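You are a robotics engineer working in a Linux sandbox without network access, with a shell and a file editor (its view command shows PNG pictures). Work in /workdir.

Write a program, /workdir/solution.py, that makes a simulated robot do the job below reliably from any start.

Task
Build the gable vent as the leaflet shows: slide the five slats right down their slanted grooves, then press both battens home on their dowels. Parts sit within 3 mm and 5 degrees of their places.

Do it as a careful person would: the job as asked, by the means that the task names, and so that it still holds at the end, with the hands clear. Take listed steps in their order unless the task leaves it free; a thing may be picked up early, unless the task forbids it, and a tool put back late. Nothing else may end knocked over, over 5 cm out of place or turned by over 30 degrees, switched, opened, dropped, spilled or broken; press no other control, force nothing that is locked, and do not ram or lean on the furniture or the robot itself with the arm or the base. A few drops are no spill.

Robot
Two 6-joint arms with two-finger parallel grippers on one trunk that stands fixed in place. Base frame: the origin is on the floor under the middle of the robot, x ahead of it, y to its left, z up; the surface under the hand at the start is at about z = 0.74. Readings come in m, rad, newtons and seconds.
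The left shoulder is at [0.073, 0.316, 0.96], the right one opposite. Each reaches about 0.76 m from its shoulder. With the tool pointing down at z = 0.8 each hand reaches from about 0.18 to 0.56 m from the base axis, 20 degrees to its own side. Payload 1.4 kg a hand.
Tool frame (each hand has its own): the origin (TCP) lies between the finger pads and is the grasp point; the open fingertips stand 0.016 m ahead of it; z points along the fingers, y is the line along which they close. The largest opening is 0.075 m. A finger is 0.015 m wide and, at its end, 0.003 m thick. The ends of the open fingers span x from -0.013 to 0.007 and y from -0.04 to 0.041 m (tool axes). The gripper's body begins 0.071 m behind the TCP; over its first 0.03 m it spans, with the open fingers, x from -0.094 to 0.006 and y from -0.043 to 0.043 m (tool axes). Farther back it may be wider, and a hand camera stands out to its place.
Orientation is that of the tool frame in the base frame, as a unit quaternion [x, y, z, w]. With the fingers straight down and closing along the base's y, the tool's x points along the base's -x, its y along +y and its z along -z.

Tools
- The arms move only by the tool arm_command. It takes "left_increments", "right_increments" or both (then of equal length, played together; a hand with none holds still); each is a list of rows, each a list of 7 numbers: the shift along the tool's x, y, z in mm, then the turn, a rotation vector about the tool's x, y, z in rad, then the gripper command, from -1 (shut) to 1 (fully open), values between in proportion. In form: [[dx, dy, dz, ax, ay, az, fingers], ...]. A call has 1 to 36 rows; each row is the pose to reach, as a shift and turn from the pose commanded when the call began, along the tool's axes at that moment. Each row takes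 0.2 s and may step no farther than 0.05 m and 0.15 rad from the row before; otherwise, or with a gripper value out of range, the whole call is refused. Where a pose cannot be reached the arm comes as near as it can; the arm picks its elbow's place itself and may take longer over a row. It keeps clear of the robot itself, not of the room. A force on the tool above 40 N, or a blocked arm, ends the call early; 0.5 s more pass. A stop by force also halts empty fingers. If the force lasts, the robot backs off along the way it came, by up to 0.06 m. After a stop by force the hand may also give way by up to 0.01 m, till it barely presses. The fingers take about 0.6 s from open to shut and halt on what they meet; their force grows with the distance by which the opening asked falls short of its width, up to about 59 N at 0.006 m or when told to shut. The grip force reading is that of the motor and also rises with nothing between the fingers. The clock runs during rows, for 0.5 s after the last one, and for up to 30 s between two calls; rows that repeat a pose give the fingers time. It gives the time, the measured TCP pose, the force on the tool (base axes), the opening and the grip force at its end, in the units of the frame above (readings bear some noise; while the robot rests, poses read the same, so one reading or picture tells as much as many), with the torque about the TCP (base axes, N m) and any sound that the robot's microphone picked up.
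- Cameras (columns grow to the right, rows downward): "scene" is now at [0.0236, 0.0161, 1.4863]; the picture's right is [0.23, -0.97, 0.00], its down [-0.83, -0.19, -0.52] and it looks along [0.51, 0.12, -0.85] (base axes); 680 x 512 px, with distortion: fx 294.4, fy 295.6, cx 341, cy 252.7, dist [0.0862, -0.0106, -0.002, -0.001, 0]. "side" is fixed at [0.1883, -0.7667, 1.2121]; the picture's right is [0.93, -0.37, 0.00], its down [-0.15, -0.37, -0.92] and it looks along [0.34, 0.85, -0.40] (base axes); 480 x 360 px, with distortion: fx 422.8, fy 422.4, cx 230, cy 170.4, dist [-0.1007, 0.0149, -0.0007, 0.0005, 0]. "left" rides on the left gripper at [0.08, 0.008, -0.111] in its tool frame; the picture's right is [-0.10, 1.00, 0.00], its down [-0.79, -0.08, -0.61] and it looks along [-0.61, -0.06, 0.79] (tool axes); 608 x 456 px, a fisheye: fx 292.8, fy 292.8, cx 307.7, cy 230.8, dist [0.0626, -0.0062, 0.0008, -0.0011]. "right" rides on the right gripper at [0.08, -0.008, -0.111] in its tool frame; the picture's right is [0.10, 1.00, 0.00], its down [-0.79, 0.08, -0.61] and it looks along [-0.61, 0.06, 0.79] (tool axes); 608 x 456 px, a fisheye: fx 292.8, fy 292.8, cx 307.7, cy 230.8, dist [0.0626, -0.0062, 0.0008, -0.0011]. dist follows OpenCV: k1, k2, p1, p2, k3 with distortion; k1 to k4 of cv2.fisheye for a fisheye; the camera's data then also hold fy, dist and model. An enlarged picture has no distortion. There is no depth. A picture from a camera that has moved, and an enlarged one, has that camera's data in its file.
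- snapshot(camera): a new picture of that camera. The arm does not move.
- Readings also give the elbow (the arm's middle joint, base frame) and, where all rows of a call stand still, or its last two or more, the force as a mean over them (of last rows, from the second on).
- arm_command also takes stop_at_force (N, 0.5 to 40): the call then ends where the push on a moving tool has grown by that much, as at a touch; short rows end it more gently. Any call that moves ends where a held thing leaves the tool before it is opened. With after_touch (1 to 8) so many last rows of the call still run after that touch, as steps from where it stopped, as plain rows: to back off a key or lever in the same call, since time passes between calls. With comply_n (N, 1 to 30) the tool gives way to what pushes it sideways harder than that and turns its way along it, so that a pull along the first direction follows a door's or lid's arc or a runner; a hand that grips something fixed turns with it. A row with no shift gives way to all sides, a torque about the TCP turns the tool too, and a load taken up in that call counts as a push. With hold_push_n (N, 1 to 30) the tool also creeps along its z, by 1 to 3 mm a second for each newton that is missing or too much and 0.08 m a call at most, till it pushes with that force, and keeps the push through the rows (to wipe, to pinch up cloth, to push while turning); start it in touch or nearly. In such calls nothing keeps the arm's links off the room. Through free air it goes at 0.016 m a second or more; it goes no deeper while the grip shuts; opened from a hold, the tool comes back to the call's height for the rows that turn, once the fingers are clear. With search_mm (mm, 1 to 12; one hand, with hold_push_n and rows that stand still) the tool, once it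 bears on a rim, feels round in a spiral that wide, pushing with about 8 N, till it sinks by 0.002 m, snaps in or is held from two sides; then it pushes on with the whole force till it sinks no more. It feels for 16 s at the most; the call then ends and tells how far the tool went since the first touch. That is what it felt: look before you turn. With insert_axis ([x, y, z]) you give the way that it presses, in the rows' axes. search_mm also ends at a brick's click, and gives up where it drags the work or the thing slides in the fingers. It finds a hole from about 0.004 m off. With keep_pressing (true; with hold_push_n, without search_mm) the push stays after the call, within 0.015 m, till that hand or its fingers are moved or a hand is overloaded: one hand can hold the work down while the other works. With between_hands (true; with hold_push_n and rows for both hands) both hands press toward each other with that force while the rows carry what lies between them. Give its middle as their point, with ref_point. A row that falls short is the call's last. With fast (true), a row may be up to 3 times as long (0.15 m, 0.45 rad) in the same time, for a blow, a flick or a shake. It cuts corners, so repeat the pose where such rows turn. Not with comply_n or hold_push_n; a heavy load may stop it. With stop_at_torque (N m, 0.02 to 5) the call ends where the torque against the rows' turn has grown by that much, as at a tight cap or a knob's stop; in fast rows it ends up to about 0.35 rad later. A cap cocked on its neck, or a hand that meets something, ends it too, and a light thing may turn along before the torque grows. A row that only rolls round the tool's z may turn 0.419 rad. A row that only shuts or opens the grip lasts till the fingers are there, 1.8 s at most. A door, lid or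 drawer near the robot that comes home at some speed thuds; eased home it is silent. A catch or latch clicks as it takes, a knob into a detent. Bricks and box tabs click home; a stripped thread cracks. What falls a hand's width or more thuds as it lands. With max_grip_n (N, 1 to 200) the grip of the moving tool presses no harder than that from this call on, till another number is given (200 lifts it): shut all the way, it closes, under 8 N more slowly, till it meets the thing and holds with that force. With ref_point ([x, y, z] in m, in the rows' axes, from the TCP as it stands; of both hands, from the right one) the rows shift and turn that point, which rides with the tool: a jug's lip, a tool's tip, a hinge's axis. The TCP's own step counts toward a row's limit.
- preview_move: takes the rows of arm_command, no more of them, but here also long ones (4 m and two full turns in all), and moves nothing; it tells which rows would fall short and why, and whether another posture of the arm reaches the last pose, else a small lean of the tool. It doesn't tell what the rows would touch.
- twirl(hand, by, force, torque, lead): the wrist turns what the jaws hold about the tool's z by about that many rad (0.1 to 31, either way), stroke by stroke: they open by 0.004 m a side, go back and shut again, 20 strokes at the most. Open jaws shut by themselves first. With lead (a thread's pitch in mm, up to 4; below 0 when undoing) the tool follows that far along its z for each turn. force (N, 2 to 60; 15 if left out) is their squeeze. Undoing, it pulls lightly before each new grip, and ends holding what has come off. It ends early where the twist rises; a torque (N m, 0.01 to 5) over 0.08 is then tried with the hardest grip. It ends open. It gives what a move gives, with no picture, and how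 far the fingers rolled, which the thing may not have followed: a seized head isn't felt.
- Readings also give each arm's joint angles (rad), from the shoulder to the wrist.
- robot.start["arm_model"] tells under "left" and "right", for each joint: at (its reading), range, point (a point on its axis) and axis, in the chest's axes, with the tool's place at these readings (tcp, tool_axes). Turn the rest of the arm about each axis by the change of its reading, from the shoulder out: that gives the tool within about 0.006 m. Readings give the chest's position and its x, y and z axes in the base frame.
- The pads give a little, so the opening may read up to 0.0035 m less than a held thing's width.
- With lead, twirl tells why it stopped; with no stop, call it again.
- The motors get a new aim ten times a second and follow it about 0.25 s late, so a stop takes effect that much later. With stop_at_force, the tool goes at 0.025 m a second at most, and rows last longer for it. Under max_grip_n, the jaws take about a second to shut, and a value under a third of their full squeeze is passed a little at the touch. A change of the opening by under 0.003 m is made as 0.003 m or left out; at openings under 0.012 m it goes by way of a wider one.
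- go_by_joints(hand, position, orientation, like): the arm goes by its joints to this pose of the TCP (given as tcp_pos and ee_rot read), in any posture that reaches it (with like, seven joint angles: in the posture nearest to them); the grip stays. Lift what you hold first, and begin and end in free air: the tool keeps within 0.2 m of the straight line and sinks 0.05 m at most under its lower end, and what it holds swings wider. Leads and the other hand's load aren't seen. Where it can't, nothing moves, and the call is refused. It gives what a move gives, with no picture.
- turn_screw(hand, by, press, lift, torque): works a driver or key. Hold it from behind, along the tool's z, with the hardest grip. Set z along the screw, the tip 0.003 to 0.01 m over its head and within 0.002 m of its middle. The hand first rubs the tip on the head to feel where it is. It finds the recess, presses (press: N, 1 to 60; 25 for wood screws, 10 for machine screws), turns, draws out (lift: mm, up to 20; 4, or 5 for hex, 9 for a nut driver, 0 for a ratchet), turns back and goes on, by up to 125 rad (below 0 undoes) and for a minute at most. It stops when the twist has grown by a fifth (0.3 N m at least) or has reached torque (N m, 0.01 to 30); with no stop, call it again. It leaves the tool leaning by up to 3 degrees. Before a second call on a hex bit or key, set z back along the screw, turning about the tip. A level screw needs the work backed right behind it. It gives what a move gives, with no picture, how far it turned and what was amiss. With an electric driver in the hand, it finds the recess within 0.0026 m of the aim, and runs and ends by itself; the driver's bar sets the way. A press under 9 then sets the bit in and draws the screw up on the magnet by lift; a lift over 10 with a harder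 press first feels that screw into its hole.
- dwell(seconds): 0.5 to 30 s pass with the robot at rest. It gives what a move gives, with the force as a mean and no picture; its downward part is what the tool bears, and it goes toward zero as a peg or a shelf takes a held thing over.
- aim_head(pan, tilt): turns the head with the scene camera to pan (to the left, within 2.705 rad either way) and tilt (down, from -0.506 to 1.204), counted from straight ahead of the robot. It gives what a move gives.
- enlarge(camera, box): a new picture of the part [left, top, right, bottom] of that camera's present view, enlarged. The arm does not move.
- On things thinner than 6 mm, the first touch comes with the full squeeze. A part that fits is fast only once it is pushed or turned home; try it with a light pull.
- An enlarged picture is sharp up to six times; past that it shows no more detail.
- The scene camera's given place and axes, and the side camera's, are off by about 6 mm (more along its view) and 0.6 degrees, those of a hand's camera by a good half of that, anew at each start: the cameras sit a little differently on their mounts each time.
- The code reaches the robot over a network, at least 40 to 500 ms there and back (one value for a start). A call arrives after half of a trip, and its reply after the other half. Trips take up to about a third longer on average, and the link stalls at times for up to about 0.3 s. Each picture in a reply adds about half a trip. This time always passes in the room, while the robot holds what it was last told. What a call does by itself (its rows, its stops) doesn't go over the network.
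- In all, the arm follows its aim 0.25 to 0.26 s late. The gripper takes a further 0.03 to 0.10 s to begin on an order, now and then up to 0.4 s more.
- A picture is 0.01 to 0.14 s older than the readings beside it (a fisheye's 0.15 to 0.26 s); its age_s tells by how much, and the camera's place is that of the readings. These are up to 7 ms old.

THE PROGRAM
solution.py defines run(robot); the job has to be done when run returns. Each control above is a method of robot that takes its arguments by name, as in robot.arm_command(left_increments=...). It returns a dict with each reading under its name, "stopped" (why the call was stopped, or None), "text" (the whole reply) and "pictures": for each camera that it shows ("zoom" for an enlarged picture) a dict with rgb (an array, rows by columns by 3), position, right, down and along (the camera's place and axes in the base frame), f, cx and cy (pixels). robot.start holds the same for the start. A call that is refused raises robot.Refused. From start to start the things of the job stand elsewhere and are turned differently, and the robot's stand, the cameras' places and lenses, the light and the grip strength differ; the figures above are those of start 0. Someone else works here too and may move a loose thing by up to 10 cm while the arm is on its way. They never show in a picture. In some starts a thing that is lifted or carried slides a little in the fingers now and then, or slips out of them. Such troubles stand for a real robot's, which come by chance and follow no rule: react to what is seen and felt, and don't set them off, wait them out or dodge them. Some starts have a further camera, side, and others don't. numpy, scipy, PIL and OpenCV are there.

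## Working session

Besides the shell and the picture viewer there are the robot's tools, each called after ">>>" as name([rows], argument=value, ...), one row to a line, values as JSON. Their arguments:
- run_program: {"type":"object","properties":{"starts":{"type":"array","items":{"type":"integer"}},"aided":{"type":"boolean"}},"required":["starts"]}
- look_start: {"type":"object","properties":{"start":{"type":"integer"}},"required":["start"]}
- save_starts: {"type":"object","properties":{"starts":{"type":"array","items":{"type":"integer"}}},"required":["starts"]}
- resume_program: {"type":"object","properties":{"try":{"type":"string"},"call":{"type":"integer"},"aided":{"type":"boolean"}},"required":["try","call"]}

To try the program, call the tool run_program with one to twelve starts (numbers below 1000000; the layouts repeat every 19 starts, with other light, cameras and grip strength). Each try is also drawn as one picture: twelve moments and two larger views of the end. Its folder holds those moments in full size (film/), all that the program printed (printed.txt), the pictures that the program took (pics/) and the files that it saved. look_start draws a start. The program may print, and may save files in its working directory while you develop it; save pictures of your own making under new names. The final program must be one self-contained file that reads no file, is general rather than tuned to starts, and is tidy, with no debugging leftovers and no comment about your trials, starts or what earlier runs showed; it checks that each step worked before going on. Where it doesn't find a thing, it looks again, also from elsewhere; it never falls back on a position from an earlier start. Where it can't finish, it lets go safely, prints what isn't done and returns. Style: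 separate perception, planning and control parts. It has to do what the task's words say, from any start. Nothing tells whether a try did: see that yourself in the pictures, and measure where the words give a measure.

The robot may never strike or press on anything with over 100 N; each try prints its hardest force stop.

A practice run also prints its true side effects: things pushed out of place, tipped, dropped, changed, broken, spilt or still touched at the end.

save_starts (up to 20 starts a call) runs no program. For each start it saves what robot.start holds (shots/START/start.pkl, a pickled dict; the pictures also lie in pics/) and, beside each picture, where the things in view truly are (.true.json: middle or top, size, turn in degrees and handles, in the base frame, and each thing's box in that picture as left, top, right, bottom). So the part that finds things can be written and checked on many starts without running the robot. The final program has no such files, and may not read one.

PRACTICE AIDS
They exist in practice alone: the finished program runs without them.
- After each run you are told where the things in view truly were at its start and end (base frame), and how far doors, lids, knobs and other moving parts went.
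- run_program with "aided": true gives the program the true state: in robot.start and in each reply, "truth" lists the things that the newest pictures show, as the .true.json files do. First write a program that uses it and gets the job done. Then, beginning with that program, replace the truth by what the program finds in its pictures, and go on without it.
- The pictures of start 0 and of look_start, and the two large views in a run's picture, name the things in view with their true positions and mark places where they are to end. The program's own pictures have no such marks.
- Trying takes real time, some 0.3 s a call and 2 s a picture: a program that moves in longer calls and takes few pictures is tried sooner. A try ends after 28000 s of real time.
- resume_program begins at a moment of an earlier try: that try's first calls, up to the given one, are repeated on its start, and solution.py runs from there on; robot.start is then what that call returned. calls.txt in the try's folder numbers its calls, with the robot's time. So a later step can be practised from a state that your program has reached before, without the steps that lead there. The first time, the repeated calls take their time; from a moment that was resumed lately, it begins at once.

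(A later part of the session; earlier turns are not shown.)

```bash
cd /workdir; sed -n '148,160p;200,222p' runs/045_start209/out.txt | cut -c1-230; sed -n '180,320p' src/i_skills.py
```

```text
#194 look l[ 1.  -0.2  1.8 -0.1  0.3 -0.1] r[ 0.   0.  -0.1  0.   0.   0. ] slat0:0.93(14)/1.00(8) frame:0.95(177)/0.95(214) batten0:0.77(25)/0.00(0)
#194 heights [ 0.   0.7] 0.955 23.4
#194    truth seat [ 0.1 -0.2  0.2] 45
#194 frame move 1.6 1.6 None
#194 take batten [-30.   0.  13.   0. 156.   0.]
#197 look r[-2.   0.8  0.8 -0.2 -0.2 -0.2] batten0:0.20(32) frame:0.94(140) batten1:0.91(33)
#197 SETBACK a thing is not where it was
#200     glide r 4 [-1.4  0.4  2.9  0.2 -0.2  0.1] [ 1.3  0.3  0.9] room 0.79
#206 survey frame@(526,96,804|-76.3) 0.957 368
#206 survey rack@(475,445,787|-73.5) 0 0
#206 survey batten1@(550,-268,748|-11.6) 0.951 49.8
#206 find batten0@(502,-91,748|6.7) 0.954 [0.95 0.63 0.64 0.56 0.55]
#206 frame move 1.6 1.6 None
#258 look l[ 0.  -0.   0.  -0.   0.1 -0. ] r[ 1.7  0.8  1.  -0.1  0.3 -0.1] batten1:0.89(46)/0.91(25) frame:0.92(165)/0.94(181) batten0:0.91(14)/0.87(31)
#258 heights [ 0.3  0.5] 0.899 71.9
#258    truth cedar batten [0.496, -0.096, 0.748] -84 0
#258    truth cedar batten [0.549, -0.024, 0.812] 103 0
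#258 frame move 3.62 2.59 [left (0,-143,-16|180.0) (497,130,804|-30.0)]
#264 look l[ 0.1  0.1  1.3 -0.2  0.4 -0. ] frame:0.93(140)
#265     glide l 4 [-0.7 -1.1 -0.3 -0.1 -0.1  0.2] [-0.2  0.6  0.4] room 0.68
#266 look l[ 0.1  0.1  0.4 -0.1  0.1  0. ] frame:0.91(106)
#267     glide l 1 [ 1.7 -0.7  0.4  0.2  0.5 -0.2] [-0.9  0.7  1.2] room 0.68
#268     glide l 1 [-0.6  0.9  0.8 -0.2  0.1  0.3] [ 1.1 -1.7 -0.5] room 0.69
#270     glide l 13 [-10.6  -1.7   1.9   0.1  -2.9   4.7] [-0.6  1.5 -0.1] room 0.41
#271     glide l 2 [-10.6  -2.5   1.1   0.3  -2.3   0.1] [ 2.2 -3.3  0. ] room 0.39
#272     glide l 1 [-4.  -0.6  1.6  0.2 -1.4  0.3] [-2.9  3.   0.2] room 0.31
#273 SETBACK something is in the way of the left hand
#275     glide l 6 [-0.1 -1.1  3.1 -0.1 -0.1  0.1] [ 0.5  0.1 -1.8] room 0.22
#281 survey rack@(475,445,787|-73.5) 0 0
#281 survey batten0@(501,-92,748|6.6) 0.133 57
#281 survey frame@(505,120,804|-29.8) 0.922 335
#281 find batten0@(510,-101,748|6.4) 0.942 [0.94 0.58 0.6 0.51 0.47]
#281 take batten [-60.   0.  13.   0. 156.   0.]
#284 look r[ 0.4 -0.6 -0.5 -0.1  0.  -0.1] batten0:0.82(27) frame:0.89(154)
#285     glide r 5 [ 3.6  0.1 -0.5  0.1  0.3  0.3] [-1.6 -1.1  0.5] room 1.14
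#286 look r[ 0.5  1.  -0.1 -0.1  0.1 -0.2] frame:0.70(85) batten0:0.81(32)
                self.bench.put_down(frame, None, level(frame.pose, FRAME_TOP))
                arm.open(WALL + PLAY)
        self.withdraw(arm)
        self.bench.inspect([arm], frame, [(frame, on_bench(8 * MM, 3 * DEG))], again=False)

    def align(self, worker, seat, pose_in_seat, within):
        """Brings the held part to a pose in a seat of the frame, by sight of both hand cameras."""
        part, frame = worker.load, self.bench.frame
        for _ in range(4):
            worker.settle(frame.pose @ seat @ pose_in_seat @ inverse(part.local), within)
            if self.bench.belies(self.bench.inspect(self.rig.arms, frame, [(part, IN_HAND)]), part, 0.58):
                raise Setback('the held part is not to be made out')
            miss = ends(part, frame.pose @ seat @ pose_in_seat, 0.12)
            note('align', (miss / MM).ravel())
            if np.abs(miss * (1, 1, 0.6)).max() < 1.4 * within:
                return
        if np.abs(miss).max() > 5 * MM:
            raise Setback(f'the {worker.side} hand does not come to rest where it should')

    def insert_slat(self, groove, end):
        """Slides the held slat down its grooves. One end goes in first and shows the other its way."""
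        arm, frame, seat = self.rig.left, self.bench.frame, slat_seat(groove)
        slat = arm.load

        def tool(in_seat):
            return frame.pose @ seat @ in_seat @ end @ inverse(slat.local)

        release = release_height(groove, end @ inverse(slat.local))
        side = np.sign(apply(inverse(frame.pose), self.rig.right.model.base)[0])
        mouths = apply(frame.pose @ seat, [(x, 4 * MM, 50 * MM) for x in (-0.11, 0.11)])
        first, *entry = (slat_entry(side, *stage) for stage in SLAT_ENTRY)
        self.observe(arm, [tool(shift(z=POISED)), tool(first), tool(shift(z=release))], mouths,
                     frame.pose[:3, :3] @ (0.5 * side, 0.45, 1))
        self.align(arm, seat, first @ end, 1.1 * MM)
        rest = arm.lead
        arm.glide(*map(tool, entry), pace=0.12)
        self.bench.inspect(self.rig.arms, frame, [(slat, IN_HAND)])
        places = ends(slat, frame.pose @ seat, SLAT_SIZE[0] / 2)
        note('entered', (places / MM).ravel())
        if np.any(np.abs(places) > np.array([7, 5, 64]) * MM):
            arm.glide(tool(shift(z=POISED)), pace=0.25, lead=rest)
            raise Setback('the slat did not find its grooves')
        arm.glide(tool(shift(z=release)), pace=0.2)
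        self.bench.put_down(slat, frame, seat)
        arm.open(SLAT_RELEASE_OPENING)
        arm.glide(arm.pose @ shift(z=-60 * MM))

    def heights(self, part):
        """Looks how far the two ends of a fitted part stand over its seat."""
        frame, seat = self.bench.frame, self.bench.seat(part)
        half_length, spread = (SLAT_SIZE[0] / 2, IN_GROOVE) if part.shape is SLAT else (DOWEL_Y, ON_DOWELS)
        is_near = any(apart(arm.pose, part.pose)[0] < 0.2 for arm in self.rig.arms)
        for arm in (None,) * is_near + self.rig.arms:
            if arm is not None:
                spots = apply(frame.pose @ seat, [(x, 0, 20 * MM) for x in (-half_length, half_length)])
                self.step_aside(self.rig.other(arm))
                self.look_from(arm, spots.mean(0), unit(arm.model.base - spots.mean(0)) * 0.6 + AXES[2],
                               landmarks=self.sights(spots))
            part.local = seat
            scene = self.bench.inspect(self.rig.arms, frame, [(part, spread)])
            share = scene.support([part])[0]
            if part.shape is SLAT and share < 0.8:
                self.bench.try_places(scene, part, [(frame, seat @ shift(z=35 * MM), HALF_IN)], share + 0.05)
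            places = ends(part, frame.pose @ seat, half_length)
            note('heights', places[:, 2] / MM, *scene.support([part]))
            if self.bench.bears_out(scene, [part], least=0.5):
                return places[:, 2]
        self.bench.lose(part)
        raise Setback('a fitted part is not to be seen in its seat')

    def push_home(self, part, arm, tool):
        """Pushes a fitted part down to its seat with shut fingertips, the tool at the given pose in the part's axes."""
        frame, seat, snaps = self.bench.frame, self.bench.seat(part), self.rig.snaps
        arm.opening = 0.0
        self.observe(arm, [shift(z=40 * MM) @ part.pose @ shift(z=15 * MM) @ tool, frame.pose @ seat @ tool],
                     (part.pose @ tool)[None, :3, 3], AXES[2])
        arm.settle(part.pose @ shift(z=15 * MM) @ tool)
        self.bench.inspect(self.rig.arms, frame, [(part, IN_HAND)])
        arm.settle(part.pose @ shift(z=10 * MM) @ tool)
        rest, start = arm.lead, arm.pose
        arm.glide(part.pose @ tool, frame.pose @ seat @ shift(z=-6 * MM) @ tool, pace=0.15)
        for force in SLAT_PUSHES if part.shape is SLAT else PRESSES:
            if self.rig.snaps == snaps:
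                arm.press(-force * (frame.pose @ seat)[:3, 2], rest)
        arm.glide(start, lead=rest)
        self.withdraw(arm)

    def seek_dowels(self, arm, seat, places, width):
        """Sweeps those ends of the held batten that still stand on top of their dowels to and fro, keeping the push."""
        high, start, targets = places[:, 2] > ON_THE_DOWELS, inverse(seat) @ arm.pose, []
        pattern = [(0, 1), (0, -1), (0, 0)]
        if high.all():
            pattern += [(0.6, 0), (0.6, 1), (-0.6, 1), (-0.6, -1), (0.6, -1), (0, 0)]
        for along, across in np.array(pattern) * width:
            moves = high * (across * -np.sign(places[high, 1].mean()) - places[:, 1])
            targets.append(seat @ shift(along - high.all() * places[:, 0].mean(), moves.mean())
                           @ turn('z', (moves[0] - moves[1]) / (2 * DOWEL_Y)) @ start)
        arm.glide(*targets, pace=0.08)

    def place_batten(self, stile, end):
        """Sets the held batten on its dowels and presses it down."""
        arm, frame, seat = self.rig.right, self.bench.frame, batten_seat(stile)
        batten = arm.load

        def tool(height):
            return frame.pose @ seat @ shift(z=height) @ end @ inverse(batten.local)

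        holes = apply(frame.pose @ seat, [(x, 0, 30 * MM) for x in (-DOWEL_Y, DOWEL_Y)])
        outward = unit((self.rig.left.model.base - holes.mean(0)) * (1, 1, 0))
        self.observe(arm, [tool(45 * MM), tool(0), tool(-25 * MM)], holes, 0.6 * outward + AXES[2])
        self.align(arm, seat, shift(z=DOWEL_HEIGHT + 5 * MM) @ end, 0.8 * MM)
        rest, snaps = arm.lead, self.rig.snaps
        arm.glide(tool(DOWEL_HEIGHT - 5 * MM), pace=0.08)
        for sweep in (6 * MM, 10 * MM, None):
            arm.bear(-FEELING * AXES[2], rest)
            self.bench.inspect(self.rig.arms, frame, [(batten, IN_HAND)])
            places = ends(batten, frame.pose @ seat, DOWEL_Y)
            note('entered', (places / MM).ravel()); truths('batten')
            is_astray = np.abs(places[:, :2]).max() > 9 * MM
            if places[:, 2].max() < ON_THE_DOWELS and not is_astray:
                break
            if sweep is None or is_astray:
                arm.glide(tool(30 * MM), pace=0.25, lead=rest)
                raise Setback('the batten did not find its dowels')
            self.seek_dowels(arm, frame.pose @ seat, places, sweep)
        for force in PRESSES:
            if self.rig.snaps == snaps:
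                arm.press(-force * AXES[2], rest)
        arm.follow([arm.joints], lead=rest)
        self.bench.put_down(batten, frame, seat)
        arm.open(BATTEN_SIZE[1] + 16 * MM)
        self.withdraw(arm)
```

```bash
cd /workdir; sed -n '172,197p' runs/045_start205/out.txt | cut -c1-230; sed -n '240,300p' src/f_bench.py; grep -n "def slide" -A42 src/[a-e]_*.py | cut -d- -f3- ; ls runs/045_start205/look2[5-9]*
```

```text
#235 entered [-1.2 -0.6 53.4 -1.2 -0.6 54.1]
#236     glide l 1 [ 0.3 -0.5 -1.3 -0.3  0.1 -0.1] [-0.8  1.4 -0.1] room 0.81
#238     glide l 4 [-0.2 -0.1  2.3  0.3  0.2 -0.4] [ 0.  -0.2 -1.4] room 0.77
#240 look l[ 1.1 -1.4  0.9  0.   0.2  0.2] r[-0.1  0.1 -0.  -0.  -0.  -0. ] slat0:0.99(15)/0.99(8) batten0:0.59(21)/0.80(27) batten1:0.63(48)/0.84(26) frame:0.89(204)/0.89(148)
#240 heights [ 0.1 -0.1] 0.988 23.6
#240    truth seat [ 0.   0.6 -0.6] 45
#240 take batten [   0.     0.    13.     1.4  167.5   13.2]
#244 look r[-0.8  1.4  0.2 -0.1  0.1  0. ] batten0:0.84(23) batten1:0.88(22) frame:0.90(81)
#245     glide r 5 [-0.4  1.   0.4 -0.1 -0.1 -0.1] [ 1.2  0.  -0.1] room 0.58
#246 look r[ 0.  -1.5 -0.1  0.   0.1  0.1] batten0:0.78(21) batten1:0.82(18) frame:0.86(49)
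#247     glide r 1 [ 0.6 -1.2 -0.3 -0.   0.1  0.1] [-0.1  0.1  1. ] room 0.58
#248     glide r 1 [ 0.5 -1.  -3.8 -0.   0.6  0.2] [-4.1 -0.8  2.3] room 0.56
#250     glide r 8 [-0.2  1.3 10.2 -0.1  0.1  0. ] [-0.7 -0.1 -1.1] room 0.36
#261 look l[ 1.2 -1.3  0.5 -0.1 -0.1  0.1] r[-1.7 -0.5 -0.5  0.1  0.3  0. ] batten0:0.63(37)/0.94(11) frame:0.90(146)/0.89(88)
#262     glide r 2 [ 0.3 -1.2 -1.4  0.5  0.1 -0. ] [ 0.1  0.  -0.3] room 0.86
#263     glide r 1 [ 1.1 -0.1  1.  -0.2  0.1 -0.1] [-1.2 -0.4 -1.1] room 0.86
#264     glide r 1 [-2.   0.5 -0.3 -0.1 -0.  -0.1] [ 1.6  0.2 -1. ] room 0.85
#265     glide r 1 [-0.  -0.  -0.5 -0.1 -0.  -0.1] [ 1.8  1.7  0.2] room 0.85
#267 look l[ 0.1 -0.1 -0.  -0.  -0.   0. ] r[-0.  -0.6 -0.4 -0.   0.  -0. ] batten0:0.57(36)/0.93(11) frame:0.91(151)/0.91(83)
#267 align [ 5.9 -0.   0.1  5.9 -0.9  1.2]
#268     glide r 1 [-0.1  0.3  0.1  0.   0.2  0.4] [ 0.6  1.  -1.4] room 0.85
#269     glide r 1 [ 0.5  0.1  0.   0.  -0.3  0. ] [ 0.5  1.1 -1.1] room 0.85
#270     glide r 1 [-0.   1.1  0.9 -0.1  0.1 -0.3] [ 0.3 -1.2 -0.4] room 0.85
#271     glide r 1 [ 0.5 -0.7  0.5  0.  -0.   0. ] [-1.   0.1 -0.7] room 0.85
#273 look l[ 0.1 -0.1 -0.  -0.  -0.   0. ] r[-0.3 -0.3  0.2  0.1 -0.   0. ] batten0:0.57(36)/0.94(11) frame:0.91(153)/0.88(83)
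#273 align [ 5.1 -1.2 -0.4  5.1 -0.8 -0.9]
                self.find(root, pictures, 0.13, least=share + 0.08)
        for root in self.missing():
            if self.seek(root, pictures, also=[] if self.found else [self.head]) and self.front is None:
                for other in self.found:
                    other.loosen(on_bench(20 * MM, 3 * DEG))
                Scene(pictures, self.bodies()).refine([self.head, *self.found])

    def look(self, arms, loose=(), learn=True):
        """Places the hands by what their cameras see, and refines the `loose` (estimate, spread) pairs with them.
        Returns the scene."""
        pictures = [self.hand_picture(arm) for arm in arms]
        scene = Scene(pictures, self.bodies())
        resting = [body for body in scene.bodies if not self.is_held(body)]
        placed, shifted = [], False
        for arm, picture in zip(arms, pictures):
            if not arm.is_placed:
                scene.search(arm.hand, resting, [picture])
            shifted |= scene.search_wider(arm.hand, Calibration.WIDEST, resting, [picture])
            if any(self.bears_out(scene, self.riders(root), [picture]) for root in self.found):
                placed.append(arm)
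            else:
                arm.hand.local = arm.hand.prior
        if placed:
            placed += [arm for arm in arms if arm not in placed and arm.load in dict(loose)]
        for root in self.found:
            root.loosen(NUDGED if shifted else STILL)
        for estimate, spread in loose:
            scene.search(estimate.loosen(spread), self.riders(estimate))
        for arm in placed:
            if arm.load is not None and len(placed) > 1 and not arm.is_placed:
                scene.search(arm.hand)
        estimates = [estimate for estimate, _ in loose]
        estimates += [root for root in self.found if root not in estimates and self.bears_out(scene, self.riders(root))]
        bodies = [body for body in scene.bodies if any(body.rides_on(estimate) for estimate in estimates)]
        scene.refine(estimates + [arm.hand for arm in placed], bodies)
        if placed and any([scene.slide(estimate) for estimate, _ in loose if not estimate.rides_on(self.frame)]):
            note('slid')
            scene.refine(estimates + [arm.hand for arm in placed], bodies)
        for arm in placed:
            arm.sighted(learn)
        if shifted: note('shifted')
        watch(scene, arms, placed, estimates)
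        return scene

    def inspect(self, arms, root, loose=(), again=True):
        """Looks at a thing that is worked on. If it isn't where it was, it counts as missing and the step has to be
        begun `again`; or else it is sought nearby."""
        before = [estimate.local for estimate, _ in loose]
        scene = self.look(arms, loose)
        parts = self.riders(root) if root is self.rack else [root]
        for slat in parts if root is self.rack else ():
            if self.belies(scene, slat, 0.65):
                scene.search(slat.loosen(IN_SLOT), [slat])
        if any(self.belies(scene, part) for part in parts) or self.fits_elsewhere(scene, root):
            for (estimate, _), local in zip(loose, before):
                estimate.local = local
            if again or not self.find(root, scene.pictures, 0.13):
                self.found = [other for other in self.found if other is not root]
                raise Setback('a thing is not where it was')
        elif any(abs((inverse(local) @ estimate.local)[0, 3]) > 30 * MM for (estimate, _), local in zip(loose, before)):
            raise Setback('a thing has slid a long way')
src/c_vision.py:327:    def slide(self, estimate):
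        """Tries long parts at other places along their length, which only their ends tell apart.
        Returns whether one of these is clearly better."""
        bodies = [body for body in self.bodies if body.rides_on(estimate)]
        start, spread = estimate.local, estimate.spread
        first, expected = self.support(bodies)
        results = [((first - 0.5) * expected + 2, start)]
        for offset in np.arange(-104, 105, 4) * MM if first < 0.9 else ():
            estimate.local = start @ shift(offset)
            self.refine([estimate.loosen(spread)], bodies, reaches=(3, 2))
            share, expected = self.support(bodies)
            if share > max(first + 0.05, 0.62):
                results.append(((share - 0.5) * expected, estimate.local))
        estimate.local = max(results, key=lambda result: result[0])[1]
        estimate.loosen(spread)
        return estimate.local is not start


def distinct(ranked, metric, distance, count):
    """The first `count` of the ranked vectors that lie at least `distance` apart."""
    kept = []
    while len(ranked) and len(kept) < count:
        kept.append(ranked[0])
        gaps = ranked - ranked[0]
        ranked = ranked[np.einsum('ni,ij,nj->n', gaps, metric, gaps) > distance ** 2]
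    return np.array(kept)


class Swarm:
    """Seeks a box that may lie in any way, by those edges in a scene which its bodies don't account for."""

    BLURS = (14, 14, 14, 7, 7, 7, 4, 4)

    def __init__(self, scene, shape):
        self.pictures, self.size, self.maps = scene.pictures, shape.size, []
        samples = shape.samples[shape.samples[:, 13] == 1][::6]
        self.points, self.face1, self.face2 = (samples[:, i:i + 3] for i in (0, 6, 9))
        for picture in scene.pictures:
            maps = direction_maps(picture.planes)
            known = np.zeros(maps.shape[1:], np.uint8)
            for outline in scene.outlines(pictures=[picture]):
                known[tuple((outline.pixels[:, ::-1] / 2 + 0.25).astype(int).T)] = 1
            maps *= 1 - cv2.dilate(known, np.ones((3, 3)))
runs/045_start205/look261.jpg
runs/045_start205/look267.jpg
runs/045_start205/look273.jpg
runs/045_start205/look277.jpg
runs/045_start205/look282.jpg
runs/045_start205/look286.jpg
runs/045_start205/look290.jpg
runs/045_start205/look294.jpg
```

View /workdir/runs/045_start205/look273.jpg

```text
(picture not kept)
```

View /workdir/runs/045_start205/look246.jpg

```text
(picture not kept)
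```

```bash
cd /workdir; grep -n "batten" runs/045_start205/out.txt | sed -n 1,22p | cut -c1-200; sed -n 95,178p src/i_skills.py
```

```text
3:#8 find batten0@(551,-335,748|0.5) 0.962 [0.96 0.6 0.67 0.52 0.57]
4:#8 find batten1@(576,-542,748|48.5) 0.942 [0.94 0.6 0.62 0.6 0.53]
5:#8 front 0.328 [frame@(556,-113,804|76.7) rack@(503,222,787|-104.4) batten0@(551,-335,748|0.5) batten1@(575,-542,748|48.5)]
7:#8    truth cedar batten [0.553, -0.333, 0.748] -89 0
8:#8    truth cedar batten [0.578, -0.54, 0.748] -41 0
10:#12 look l[-1.3 -4.   0.3 -0.1 -1.3 -0.7] frame:0.90(121) batten0:0.94(17)
14:#18 look r[ 0.5 -6.   1.   0.9  0.6 -2.7] frame:0.95(132) rack:0.93(171) batten0:0.95(31)
16:#21 look r[ 3.2  2.7 -0.5 -0.5  0.4 -0.2] frame:0.91(75) batten0:0.81(35) batten1:0.88(45)
17:#21 find batten0@(551,-335,748|0.2) 0.812 [0.81 0.81 0.74 0.58 0.71]
19:#26 look r[-1.1 -0.9  0.5 -0.1 -0.1 -0. ] frame:0.90(96) batten0:0.94(25) batten1:0.90(34)
21:#28 look r[ 0.4  1.1 -0.2 -0.   0.  -0.2] frame:0.88(75) batten0:0.91(23) batten1:0.90(32)
37:#44 look l[-0.6  0.6 -0.7 -0.1 -0.1 -0.4] rack:0.91(124) batten0:0.58(15)
46:#55 look l[-1.   0.7  0.1 -0.1 -0.1 -0.2] rack:0.88(125) batten0:0.63(24) batten1:0.67(22) frame:0.93(33)
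57:#76 look l[-1.7  5.4  1.2 -0.8  0.1 -0.2] r[-0.4  0.4  0.8 -0.6  0.3 -0.2] slat4:0.85(10)/0.95(22) batten0:0.72(3)/0.86(34) batten1:0.72(49)/0.90(24) frame:0.91(74)/0.93(84)
62:#82 look l[-1.1  1.1 -0.5 -0.  -0.1  0. ] r[-0.  -0.  -0.1 -0.  -0.   0. ] slat4:0.87(10)/0.92(24) batten0:0.52(2)/0.84(36) batten1:0.70(49)/0.89(24) frame:0.90(73)/0.91(83)
65:#85 look l[-0.5  0.9 -0.5  0.   0.1 -0.1] r[-0.1 -0.1  0.2 -0.   0.  -0. ] slat4:0.93(10)/0.91(25) batten0:0.00(0)/0.83(36) batten1:0.70(49)/0.89(24) frame:0.87(43)/0.93(79)
69:#90 look l[ 2.2 -1.3  1.3 -0.1  0.2  0.2] r[-0.   0.   0.2  0.   0.   0. ] slat4:0.97(14)/0.99(8) batten0:0.80(6)/0.85(36) batten1:0.71(49)/0.89(24) frame:0.91(67)/0.94(109)
73:#94 look l[-1.1 -0.5 -0.4  0.  -0.2  0.1] rack:0.87(101) batten0:0.63(19) frame:0.90(15)
75:#96 look l[-0.   0.2  0.   0.2 -0.   0. ] slat3:0.80(14) rack:0.81(82) batten0:0.59(19)
81:#111 look l[-0.3  0.7  1.1 -0.4 -0.3 -0.1] r[-0.9 -0.3 -0.3  0.1  0.2  0.4] slat3:0.90(10)/0.96(15) batten0:0.66(3)/0.94(42) batten1:0.72(49)/0.93(27) frame:0.89(86)/0.95(101)
86:#117 look l[-0.4  0.2  0.5  0.1  0.1  0.1] r[-0. -0.  0.  0.  0. -0.] slat3:0.93(10)/0.94(16) batten0:0.52(3)/0.94(41) batten1:0.61(49)/0.93(27) frame:0.90(78)/0.95(93)
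89:#120 look l[ 0.4  1.  -0.3 -0.1 -0.1 -0.1] r[-0.  0.  0.  0.  0.  0.] slat3:0.95(10)/0.94(25) batten0:0.00(0)/0.95(41) batten1:0.65(47)/0.92(27) frame:0.84(70)/0.94(100)
        arm.close()
        if not max(width - 8 * MM, 4 * MM) < arm.gap < width + 3 * MM:
            arm.open(opening_for(width))
            raise Setback(f'the {arm.side} hand missed its grip')

    def take(self, arm, part, hold, loose=()):
        """Takes hold of a slat or a batten, which comes to lie square between the fingers."""
        _, width, thickness = size_from(face_of(hold), part)
        self.grip(arm, part, hold, width, loose, DOWN_TO_BENCH if thickness < 20 * MM else 0.0)
        side = max(FACES[face_of(hold)] @ EITHER_END, key=lambda side: side[:3, 1] @ hold[:3, 1])
        tool = inverse(part.pose @ side) @ arm.pose
        lean = np.arctan2(-tool[0, 2], -tool[2, 2])
        self.bench.take_up(arm, part, side @ shift(tool[0, 3], 0, tool[2, 3]) @ turn('y', lean) @ FINGERS_DOWN)

    def pick_up(self, arm, part, hold, rise, loose=()):
        self.take(arm, part, hold, loose)
        lifted = shift(z=30 * MM) @ arm.pose
        arm.glide(lifted, self.space.above(arm, lifted, rise - 30 * MM))

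    def hand_over(self, giver, place, hold):
        """Brings a load to a pose in the air, where the other hand takes it by the given hold."""
        taker, part = self.rig.other(giver), giver.load
        self.step_aside(taker)
        self.go(giver, place @ inverse(part.local))
        self.take(taker, part, hold)
        giver.open(opening_for(giver.gap))
        giver.glide(giver.pose @ APPROACH)
        self.step_aside(giver)

    def set_down(self, arm, base, local):
        """Stands the held part on the bench or in the rack, trying a little to each side if it misses its slot."""
        part, width = arm.load, arm.gap
        place = local if base is None else base.pose @ local
        self.go(arm, self.space.above(arm, place @ inverse(part.local), 100 * MM))
        self.bench.look([arm], [(part, IN_HAND)])
        for aside in np.array([0, 2.5, -2.5, 5, -5]) * MM:
            tool = place @ shift(y=aside) @ inverse(part.local)
            arm.settle(shift(z=35 * MM) @ tool)
            rest = arm.lead
            arm.glide(shift(z=-3 * MM) @ tool, pace=0.15)
            if part.pose[2, 3] < place[2, 3] + 12 * MM:
                break
            arm.glide(shift(z=35 * MM) @ tool, lead=rest)
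        else:
            raise Setback('the part does not go down where it is to stand')
        arm.follow([arm.joints], lead=rest)
        self.bench.put_down(part, base, local)
        arm.open(width + PLAY)
        self.withdraw(arm)

    def slide_rack(self, slat, hold, distance):
        """Slides the rack along its length by a slat that stands in it."""
        arm, rack = self.rig.left, self.bench.rack
        self.grip(arm, slat, hold, SLAT_SIZE[1], [(slat, IN_SLOT)])
        start, grip, rest = rack.pose, inverse(rack.pose) @ arm.pose, arm.lead
        give = shift(y=5 * MM * np.sign(distance))
        goal = start @ shift(y=distance) @ give @ grip
        try:
            arm.glide(goal, pace=0.25)
            if apart(arm.pose, goal)[0] > 4 * MM:
                arm.glide(goal)
            arm.glide(arm.pose @ inverse(give @ grip) @ grip, lead=rest)
        finally:
            rack.local = start @ shift(y=(inverse(start) @ arm.pose)[1, 3] - grip[1, 3])
        arm.open(SLAT_SIZE[1] + PLAY)
        self.withdraw(arm)
        self.bench.inspect([arm], rack, [(rack, on_bench(6 * MM, 2 * DEG))], again=False)

    def move_frame(self, arm, hold, way):
        """Takes the frame by a wall and lifts or slides it along the given poses."""
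        frame = self.bench.frame
        self.step_aside(self.rig.other(arm))
        self.grip(arm, frame, hold, WALL)
        rest = arm.lead
        self.bench.take_up(arm, frame, inverse(frame.pose) @ arm.pose)
        try:
            if way[0][2, 3] > FRAME_TOP:
                arm.glide(way[0] @ hold, pace=0.25)
                arm.settle(way[0] @ hold, within=4 * MM, tries=3)
            arm.glide(*(place @ hold for place in way[1:]), pace=0.4)
            arm.settle(way[-1] @ hold, within=4 * MM, tries=2)
            note('carried', frame); truths('frame')
        finally:
            if not arm.has_dropped():
```

```bash
cd /workdir; ls *.py | tr '\n' ' '; grep -l scenes.pkl *.py; sed -n 1,326p src/c_vision.py
```

```text
dev.py e1.py e2.py e3.py e4.py ed.py final.py final_031.py final_040.py final_042.py fl.py inj1.py inj2.py inj3.py inj4.py inj5.py inj6.py lib.py meas.py mos.py reach.py replay.py solution.py stats.py t1.py t10.py t11.py t12.py t13.py t14.py t15.py t16.py t17.py t18.py t19.py t2.py t20.py t21.py t22.py t23.py t24.py t25.py t26.py t27.py t28.py t29.py t3.py t30.py t31.py t32.py t33.py t34.py t35.py t36.py t37.py t38.py t4.py t40.py t41.py t5.py t6.py t7.py t8.py t9.py wrap1.py replay.py
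t27.py
t29.py
t31.py
t34.py

# =============================================================================
# Perception: fitting the parts' edges to pictures
# =============================================================================

DIRECTIONS = 16


class Estimate:
    """A pose with its uncertainty: spreads of shift and turn along its own axes, 0 where it is known.
    It may ride on another estimate, its base; `local` is then given in the axes of that one."""

    def __init__(self, local, spread=(0,) * 6, base=None):
        self.base, self.local = base, local.copy()
        self.loosen(spread)

    @property
    def pose(self):
        return self.local if self.base is None else self.base.pose @ self.local

    def loosen(self, spread):
        self.prior, self.spread = self.local.copy(), np.array(spread, float)
        self.free, self.doubt = np.flatnonzero(self.spread), self.spread
        return self

    def rides_on(self, other):
        return self is other or (self.base is not None and self.base.rides_on(other))

    def deviation(self):
        return to_vector(inverse(self.prior) @ self.local)[self.free] / self.spread[self.free]

    def nudge(self, steps):
        vector = np.zeros(6)
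        vector[self.free] = steps * self.spread[self.free]
        self.local = self.local @ from_vector(vector)

    def motion(self, points):
        """How points that ride on this pose move for one spread of each free direction: N x 3 x free."""
        place = self.pose
        axes, arms = place[:3, :3].T, points - place[:3, 3]
        columns = [np.broadcast_to(axes[i], points.shape) if i < 3 else np.cross(axes[i - 3], arms) for i in self.free]
        return np.stack(columns, -1) * self.spread[self.free]


def spreads(distance, angle):
    return (distance,) * 3 + (angle,) * 3


def on_bench(distance, angle):
    return distance, distance, 0, 0, 0, angle


class Body(Estimate):
    def __init__(self, shape, local, spread=(0,) * 6, base=None):
        super().__init__(local, spread, base)
        self.shape = shape


def smoothstep(value, low, high):
    return np.clip((value - low) / (high - low), 0, 1)


def woodiness(rgb):
    """0 to 1 for each pixel: warmer than the picture's greys, or burnt out."""
    red, blue = rgb[..., 0], rgb[..., 2]
    warmth = (red - blue) / (red + blue + 12)
    lit = warmth[(red + blue > 120) & (red < 250)]
    neutral = np.clip(np.percentile(lit, 15), -0.2, 0.2) if lit.size > 500 else 0.0
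    return np.maximum(smoothstep(warmth - neutral, 0.10, 0.26), smoothstep(red, 246, 253))


def darkness(rgb):
    return 1 - smoothstep(rgb.max(-1), 70, 130)


def reported_place(data):
    return pose(Rotation.from_matrix(np.c_[data['right'], data['down'], data['along']]).as_matrix(), data['position'])


class Picture:
    """One picture with its lens. `screens` are (estimate, solid) pairs of the robot that may block the view."""

    def __init__(self, data, camera, screens=(), matter=woodiness):
        self.camera, self.screens = camera, list(screens)
        self.focal = np.array([data['f'], data.get('fy', data['f'])])
        self.centre = np.array([data['cx'], data['cy']])
        self.model, self.dist = data.get('model'), data.get('dist')
        self.rgb = cv2.GaussianBlur(np.asarray(data['rgb'], np.float32), (0, 0), 0.6)
        self.size = np.array(self.rgb.shape[1::-1])
        self.planes = np.dstack([self.rgb, matter(self.rgb)])
        self._maps = {}

    def freeze(self):
        """Keeps the camera and the screens where they are now, so that the picture stays valid when the arms move."""
        self.camera = Estimate(self.camera.pose)
        self.screens = [(Estimate(estimate.pose), solid) for estimate, solid in self.screens]
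        return self

    def project(self, points):
        """Pixels of points given in the camera's axes."""
        x, y, z = np.moveaxis(points, -1, 0)
        if self.model == 'fisheye':
            radius = np.maximum(np.hypot(x, y), 1e-9)
            angle = np.minimum(np.arctan2(radius, z), 1.5)
            scale = angle * np.polyval([*self.dist[3::-1], 1], angle ** 2) / radius
            return np.stack([x * scale, y * scale], -1) * self.focal + self.centre
        x, y = x / np.maximum(z, 1e-3), y / np.maximum(z, 1e-3)
        if self.model is not None:
            k1, k2, p1, p2, k3 = self.dist
            r2 = np.minimum(x * x + y * y, 4.0)
            scale = 1 + r2 * (k1 + r2 * (k2 + r2 * k3))
            x, y = (x * scale + 2 * p1 * x * y + p2 * (r2 + 2 * x * x),
                    y * scale + p1 * (r2 + 2 * y * y) + 2 * p2 * x * y)
        return np.stack([x, y], -1) * self.focal + self.centre

    def pixels(self, points):
        return self.project(apply(inverse(self.camera.pose), points))

    def shows(self, pixels, border=5):
        inside = np.all((pixels > border) & (pixels < self.size - 1 - border), -1)
        if self.model == 'fisheye':
            inside &= np.linalg.norm(pixels - self.centre, axis=-1) < 1.1 * self.focal[0]
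        return inside

    def sample(self, pixels):
        pixels = pixels.astype(np.float32)
        return cv2.remap(self.planes, pixels[..., 0], pixels[..., 1], cv2.INTER_LINEAR, borderMode=cv2.BORDER_REPLICATE)

    def edge_maps(self, blur):
        """For each direction, how well a wooden edge that faces that way is seen within about `blur` pixels."""
        if 0 not in self._maps:
            self._maps[0] = direction_maps(self.planes)
        if blur not in self._maps:
            self._maps[blur] = widened(self._maps[0], blur)
        return self._maps[blur]


def edge_strength(inner, outer, further_in, further_out):
    """0 to 1: a step in colour with wood on its inner side and something else, or darker wood, outside."""
    step = outer[..., :3] - inner[..., :3]
    contrast = np.sqrt((step ** 2).sum(-1)) / ((inner[..., 0] + outer[..., 0]) / 2 + 50)
    toward_brighter_wood = further_out[..., 3] * (step[..., 0] > 0)
    strength = contrast ** 2 / (contrast ** 2 + 0.16 ** 2)
    return strength * (0.1 + 0.9 * further_in[..., 3]) * (1 - 0.45 * toward_brighter_wood)


def direction_maps(planes):
    """For each direction, the strength of straight edges that face that way, at half the size."""
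    small = cv2.resize(planes, None, fx=0.5, fy=0.5, interpolation=cv2.INTER_AREA)

    def moved(image, angle, across, along=0.0):
        offset = turn('z', angle)[:2, :2] @ (across, along)
        return cv2.warpAffine(image, np.c_[np.eye(2), -offset], small.shape[1::-1], borderMode=cv2.BORDER_REPLICATE)

    maps = []
    for angle in np.arange(DIRECTIONS) * 2 * np.pi / DIRECTIONS:
        inner, outer = moved(small, angle, -1), moved(small, angle, 1)
        strength = edge_strength(inner, outer, inner, outer)
        maps.append(np.minimum(np.minimum(moved(strength, angle, 0, -2), moved(strength, angle, 0, 2)), strength))
    return np.array(maps)


def widened(maps, blur):
    reach = 2 * int(blur / 4) + 1
    disc = cv2.getStructuringElement(cv2.MORPH_ELLIPSE, (reach, reach))
    return np.array([cv2.GaussianBlur(cv2.dilate(layer, disc), (0, 0), blur / 3) for layer in maps])


def direction_index(vectors):
    return np.round(np.arctan2(vectors[..., 1], vectors[..., 0]) / (2 * np.pi) * DIRECTIONS).astype(int) % DIRECTIONS


class Outline:
    """The edges of one body that one picture should show."""

    def __init__(self, picture, body, bodies):
        self.picture, self.body = picture, body
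        eye = picture.camera.pose[:3, 3]
        samples = body.shape.samples
        points = apply(body.pose, samples[:, :3])
        tangent, face1, face2 = (samples[:, i:i + 3] @ body.pose[:3, :3].T for i in (3, 6, 9))
        sight = unit(points - eye)
        facing1, facing2 = -(face1 * sight).sum(1), -(face2 * sight).sum(1)
        crease = (facing1 > 0.04) & (facing2 > 0.04)
        lighter = np.maximum(face1[:, 2], 0) - np.maximum(face2[:, 2], 0)
        keep = np.where(crease, np.abs(lighter) > 0.4, np.maximum(facing1, facing2) > 0.04)
        # On a bevel the edge is seen at the outer border of a silhouette and near the dark border of a crease.
        on_face2 = np.where(crease, np.where(lighter > 0, 0.75, 0.25), (facing1 > facing2) == (facing1 + facing2 > 0))
        on_face2 = on_face2[:, None]
        points = points - samples[:, 12:13] * (on_face2 * face1 + (1 - on_face2) * face2)
        outward = np.where(crease[:, None], (face2 - face1) * np.sign(lighter)[:, None], face1 + face2)
        pixels = picture.pixels(points)
        keep &= picture.shows(pixels) & ((points - eye) @ picture.camera.pose[:3, 2] > 0.02)
        keep &= np.abs((tangent * sight).sum(1)) < 0.97
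        index = np.flatnonzero(keep)
        blockers = [(b.pose, s, -1.5 * MM if b is body else -0.3 * MM) for b in bodies for s in b.shape.solids]
        blockers += [(e.pose, s, 2 * MM) for e, s in picture.screens]
        for place, solid, margin in blockers if len(index) else ():
            back = inverse(place)
            index = index[~solid.hides(apply(back, eye), apply(back, points[index]), margin)]
        self.points, self.pixels = points[index], pixels[index]
        # Points of one edge share their errors, so a long edge counts for less than its length.
        edge = samples[index, 14].astype(int)
        self.trust = samples[index, 13] / np.sqrt(np.bincount(edge)[edge])
        moved = [picture.pixels(self.points + 0.1 * MM * axis) - self.pixels for axis in AXES]
        self.lens = np.stack(moved, -1) / (0.1 * MM)
        self.along = unit(np.einsum('nij,nj->ni', self.lens, tangent[index]))
        self.across = self.along[:, ::-1] * (1, -1)
        self.across *= np.where(np.einsum('ni,nij,nj->n', self.across, self.lens, outward[index]) < 0, -1, 1)[:, None]

    def flow(self, estimate):
        """Pixels moved for one spread of each free direction of an estimate: N x 2 x free."""
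        sign = int(self.body.rides_on(estimate)) - int(self.picture.camera.rides_on(estimate))
        return sign * self.lens @ estimate.motion(self.points)

    def measure(self, reach):
        """Finds the nearest good edge across each point: sets its `offset` in pixels and its `strength`."""
        steps = np.arange(-2 * reach - 5, 2 * reach + 6) / 2
        line = self.pixels[:, None] + steps[None, :, None] * self.across[:, None]
        profile = sum(self.picture.sample(line + side * self.along[:, None]) for side in (-1.5, 0, 1.5)) / 3
        strength = edge_strength(profile[:, 2:-6], profile[:, 6:-2], profile[:, :-8], profile[:, 8:])
        slope = np.linalg.norm(profile[:, 6:-2, :3] - profile[:, 2:-6, :3], axis=-1)
        before, at, after = slope[:, :-2], slope[:, 1:-1], slope[:, 2:]
        steps, strength = steps[5:-5], strength[:, 1:-1] * ((at >= before) & (at > after))
        best = np.argmax(strength * np.sqrt(at) * np.exp(-0.5 * (steps / (0.7 * reach)) ** 2), 1)
        pick = np.arange(len(best)), best
        curve = np.minimum(before[pick] - 2 * at[pick] + after[pick], -1e-6)
        self.offset = steps[best] + np.clip(0.25 * (before[pick] - after[pick]) / curve, -0.25, 0.25)
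        self.strength = strength[pick]
        return self

    def agreement(self):
        return smoothstep(self.strength, 0.08, 0.4) * np.exp(-0.5 * (self.offset / 1.2) ** 2)


class Scene:
    """Pictures and bodies whose poses are estimated together."""

    def __init__(self, pictures, bodies):
        self.pictures, self.bodies = list(pictures), list(bodies)

    def outlines(self, bodies=None, pictures=None):
        found = [Outline(picture, body, self.bodies) for picture in pictures or self.pictures
                 for body in bodies or self.bodies if len(body.shape.samples)]
        return [outline for outline in found if len(outline.points)]

    def support(self, bodies=None, pictures=None):
        """The share of the expected edges that the pictures bear out, and how much was expected."""
        outlines = [outline.measure(2) for outline in self.outlines(bodies, pictures)]
        expected = sum(outline.trust.sum() for outline in outlines)
        return sum(outline.trust @ outline.agreement() for outline in outlines) / max(expected, 1), expected

    def refine(self, estimates, bodies=None, pictures=None, reaches=(5, 4, 3, 2, 2)):
        """Robust least squares on the distances between expected and seen edges."""
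        estimates = [estimate for estimate in estimates if len(estimate.free)]
        bounds = np.cumsum([0] + [len(estimate.free) for estimate in estimates])
        for reach in reaches:
            outlines = [outline.measure(reach) for outline in self.outlines(bodies, pictures)]
            if not outlines or not estimates:
                return
            slopes = np.vstack([np.hstack([np.einsum('ni,nij->nj', o.across, o.flow(e)) for e in estimates])
                                for o in outlines])
            offsets = np.concatenate([o.offset for o in outlines])
            weights = 4 * np.concatenate([o.strength * o.trust for o in outlines])
            deviation = np.concatenate([estimate.deviation() for estimate in estimates])
            step = np.zeros(bounds[-1])
            for scale in (0.6 * reach, 0.4 * reach, 0.3 * reach):
                weighted = slopes.T * (weights / (1 + ((offsets - slopes @ step) / scale) ** 2))
                information = weighted @ slopes + np.eye(len(step))
                step = np.linalg.solve(information, weighted @ offsets - deviation)
            covariance = np.linalg.inv(information)
            for estimate, low, high in zip(estimates, bounds, bounds[1:]):
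                estimate.nudge(step[low:high])
                estimate.doubt = np.zeros(6)
                estimate.doubt[estimate.free] = np.sqrt(np.diag(covariance))[low:high] * estimate.spread[estimate.free]

    def search(self, estimate, bodies=None, pictures=None):
        """Seeks one estimate within its whole spread with a swarm of guesses, then refines the best of them."""
        random = np.random.default_rng(0)
        outlines = [outline for outline in self.outlines(bodies, pictures) if outline.flow(estimate).any()]
        if not outlines:
            return
        thin = max(1, sum(len(o.points) for o in outlines) // 250)
        pieces = [(o.picture, o.pixels[::thin], o.flow(estimate)[::thin], o.trust[::thin],
                   direction_index(o.across[::thin])) for o in outlines]
        total = sum(piece[3].sum() for piece in pieces)
        deviation = estimate.deviation()

        def merit(guesses, blur):
            result = -0.003 * ((guesses + deviation) ** 2).sum(1)
            for picture, pixels, flow, trust, direction in pieces:
                maps = picture.edge_maps(blur)
                moved = (pixels.ravel() + guesses @ flow.reshape(-1, flow.shape[2]).T).reshape(len(guesses), -1, 2)
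                cells = np.clip((moved / 2 + 0.25).astype(int), 0, np.array(maps.shape[:0:-1]) - 1)
                result = result + maps[direction, cells[..., 1], cells[..., 0]] @ trust / total
            return result

        flows = np.vstack([piece[2].reshape(-1, len(deviation)) for piece in pieces])
        metric = 2 * flows.T @ flows / len(flows)
        guesses = np.vstack([np.zeros(len(deviation)), random.normal(size=(3000, len(deviation))) * 1.2 - deviation])
        for blur, kept in ((12, 80), (12, 60), (6, 50), (6, 40), (6, 30), (3, 20), (3, 12), (3, 4)):
            ranked = guesses[np.argsort(-merit(guesses, blur))[:400]]
            leaders = distinct(ranked, metric, blur / 2 if kept > 4 else 3, kept)
            scatter = np.linalg.cholesky(np.linalg.inv(metric / (blur / 3) ** 2 + 2 * np.eye(len(metric))))
            offspring = np.repeat(leaders, 1600 // len(leaders), 0)
            guesses = np.vstack([leaders, offspring + random.normal(size=offspring.shape) @ scatter.T])
        start, results = estimate.local, []
        for leader in leaders:
            estimate.local = start
            estimate.nudge(leader)
            self.refine([estimate], bodies, pictures, reaches=(6, 4, 2))
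            share = self.support(bodies, pictures)[0]
            results.append((share - 0.003 * (estimate.deviation() ** 2).sum(), estimate.local))
        estimate.local = max(results, key=lambda result: result[0])[1]

    def search_wider(self, estimate, spread, bodies, pictures):
        """Where the fit is poor, seeks an estimate once more with a wider spread. Returns whether that helped."""
        share, start, usual = self.support(bodies, pictures)[0], estimate.local, estimate.spread
        if share < 0.76:
            estimate.spread = spread
            self.search(estimate, bodies, pictures)
            estimate.spread = usual
            if self.support(bodies, pictures)[0] < share + 0.09:
                estimate.local = start
        return estimate.local is not start
```

```bash
cd /workdir; grep -n "BATTEN\b\|BATTEN =\|def batten\|hole\|HOLE" src/b_*.py; sed -n '/^class Shape/,/^def slat_seat/p' src/b_*.py
```

```text
12:DOWEL_X, DOWEL_Y, DOWEL_HEIGHT, HOLE_RADIUS = 120 * MM, 141.7 * MM, 14.5 * MM, 4.6 * MM
28:def batten_seat(stile):
153:def batten_shape():
157:            rim = end * DOWEL_Y * AXES[0] + face * BATTEN_SIZE / 2 + HOLE_RADIUS * outward
201:BATTEN = batten_shape()
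class Shape:
    """Points along a part's edges, each with the two faces that meet there, and the part's solids."""

    def __init__(self, spacing=3 * MM):
        self.spacing = spacing
        self.solids, self.size = [], None
        self.edges = 0
        self.samples = np.zeros((0, 15))

    def add_edge(self, a, b, face1, face2, bevel=0.0, trust=1.0):
        a, b = np.array(a, float), np.array(b, float)
        length = np.linalg.norm(b - a)
        count = max(2, int(length / self.spacing) - 1)
        end = min(3 * MM / length, 0.35)
        points = a + np.linspace(end, 1 - end, count)[:, None] * (b - a)
        common = np.r_[(b - a) / length, unit(np.array(face1, float)), unit(np.array(face2, float)),
                       bevel, trust, self.edges]
        self.samples = np.vstack([self.samples, np.c_[points, np.tile(common, (count, 1))]])
        self.edges += 1

    def add_box(self, size, bevel):
        self.size, half = size, size / 2
        for along in range(3):
            i, j = (along + 1) % 3, (along + 2) % 3
            for si, sj in itertools.product((-1, 1), repeat=2):
                middle = si * half[i] * AXES[i] + sj * half[j] * AXES[j]
                self.add_edge(middle - half[along] * AXES[along], middle + half[along] * AXES[along],
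                              si * AXES[i], sj * AXES[j], bevel)
        self.solids.append(Solid(box_corners(-half, half)))
        return self


def frame_shape():
    shape = Shape()
    (wide, long, _), high = FRAME_SIZE / 2, FRAME_SIZE[2]
    inner, rail, back, mesh = wide - WALL, long - WALL, wide - WALL + GROOVE_DEPTH, -59.6 * MM
    x, y, z = AXES
    for s in (-1, 1):
        shape.add_edge((s * wide, -long, 0), (s * wide, long, 0), z, s * x)
        shape.add_edge((s * wide, -long, -high), (s * wide, long, -high), s * x, -z, trust=0.4)
        shape.add_edge((s * inner, -rail, mesh), (s * inner, rail, mesh), -s * x, -z, trust=0.4)
        shape.add_edge((-inner, s * long, 0), (inner, s * long, 0), z, s * y, 1 * MM)
        shape.add_edge((-inner, s * rail, 0), (inner, s * rail, 0), z, -s * y, 1 * MM)
        shape.add_edge((-wide, s * long, -high), (wide, s * long, -high), s * y, -z, trust=0.4)
        shape.add_edge((-inner, s * rail, mesh), (inner, s * rail, mesh), -s * y, -z, trust=0.4)
        for t in (-1, 1):
            shape.add_edge((s * wide, t * long, 0), (s * wide, t * long, -high), s * x, t * y)
            shape.add_edge((s * inner, t * long, 0), (s * wide, t * long, 0), z, t * y)
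        land = -rail
        for groove in range(GROOVES):
            near, lip = np.array([-125.6, -104.0]) * MM + groove * GROOVE_PITCH
            shape.add_edge((s * inner, land, 0), (s * inner, near, 0), z, -s * x, 1 * MM)
            shape.add_edge((s * back, near, 0), (s * back, lip, 0), z, -s * x)
            shape.add_edge((s * inner, lip, 0), (s * back, lip, 0), z, -y - z)
            shape.add_edge((s * inner, lip + 5.5 * MM, -7 * MM), (s * inner, lip + 48 * MM, -49.5 * MM),
                           -s * x, -y - z, trust=0.4)
            land = lip
        shape.add_edge((s * inner, land, 0), (s * inner, rail, 0), z, -s * x, 1 * MM)
        shape.solids.append(Solid(box_corners((s * inner, -long, -high), (s * wide, long, 0))))
        shape.solids.append(Solid(box_corners((-inner, s * rail, -high), (inner, s * long, 0))))
    return shape


def batten_shape():
    shape = Shape().add_box(BATTEN_SIZE, 1.2 * MM)
    for end, face in itertools.product((-1, 1), (AXES[2], -AXES[2])):
        for outward in turn('z', np.arange(6) * 60 * DEG)[:, :3, 0]:
            rim = end * DOWEL_Y * AXES[0] + face * BATTEN_SIZE / 2 + HOLE_RADIUS * outward
            along = np.cross(face, outward) * 2 * MM
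            shape.add_edge(rim - along, rim + along, face, -outward, trust=0.4)
    return shape


def rack_shape():
    """The pale rack only hides things; it is found by the slats that stand in it."""
    shape, foot = Shape(), BENCH_Z - RACK_SLAT_Z
    for s in (-1, 1):
        shape.solids.append(Solid(box_corners((s * 64 * MM, -135 * MM, foot), (s * 85 * MM, 135 * MM, foot + 34 * MM))))
    return shape


def finger_shape():
    """The outline of the fully open fingers, as the hand's own camera sees it."""
    shape = Shape(spacing=1 * MM)
    for s in (-1, 1):
        tip, kink, knuckle, toe, heel = np.array([(7.2, 39.3, 17.6), (7.9, 44.3, -13.9), (8.4, 55.7, -42.5),
                                                  (-2.9, 37.5, 18.6), (-42.3, 38.0, -35.0)]) * (1, s, 1) * MM
        shape.add_edge(tip, kink, (1, 0, 0), (0, s, 0))
        shape.add_edge(kink, knuckle, (1, 0, 0), (0, s, 0))
        shape.add_edge(toe, heel, (0, -s, 0), (-0.83, 0, 0.56))
    return shape


@functools.lru_cache(None)
def gripper_solids(opening):
    """Body, wrist, camera and fingers in the tool's axes."""
    opening = max(opening, 1 * MM)
    solids = [Solid(box_corners((-95, -45, -112), (8, 45, -71)) * MM),
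              Solid(box_corners((-78, -34, -200), (-10, 34, -112)) * MM),
              Solid(box_corners((-10, -20, -165), (100, 20, -113)) * MM),
              Solid(box_corners((-90, -opening / MM / 2, -71), (8, opening / MM / 2, -55)) * MM)]
    sections = ((17, -5, 3), (-14, -28, 7), (-41, -52, 19), (-53, -91, 22), (-71, -94, 22))
    for s in (-1, 1):
        for pair in zip(sections, sections[1:]):
            solids.append(Solid([(x * MM, s * (opening / 2 + y * MM), z * MM) for z, heel, thick in pair
                                 for x in (heel, 8) for y in (0, thick)]))
    return solids


FRAME = frame_shape()
SLAT = Shape().add_box(SLAT_SIZE, 1.2 * MM)
BATTEN = batten_shape()
RACK = rack_shape()
FINGERS = finger_shape()
# Upper arm, forearm and wrist, each in the axes of the joint that carries it.
LINKS = (Solid(box_corners((-45, -50, -40), (45, 50, 300)) * MM),
         Solid(np.vstack([box_corners((-45, -50, -40), (45, 50, 100)),
                          box_corners((210, -35, 25), (280, 35, 95))]) * MM),
         Solid(box_corners((-40, -40, -110), (40, 40, 30)) * MM))
STAND_FRONT, STAND_TOP, TRUNK_FRONT = 0.17, 0.91, 0.02
```

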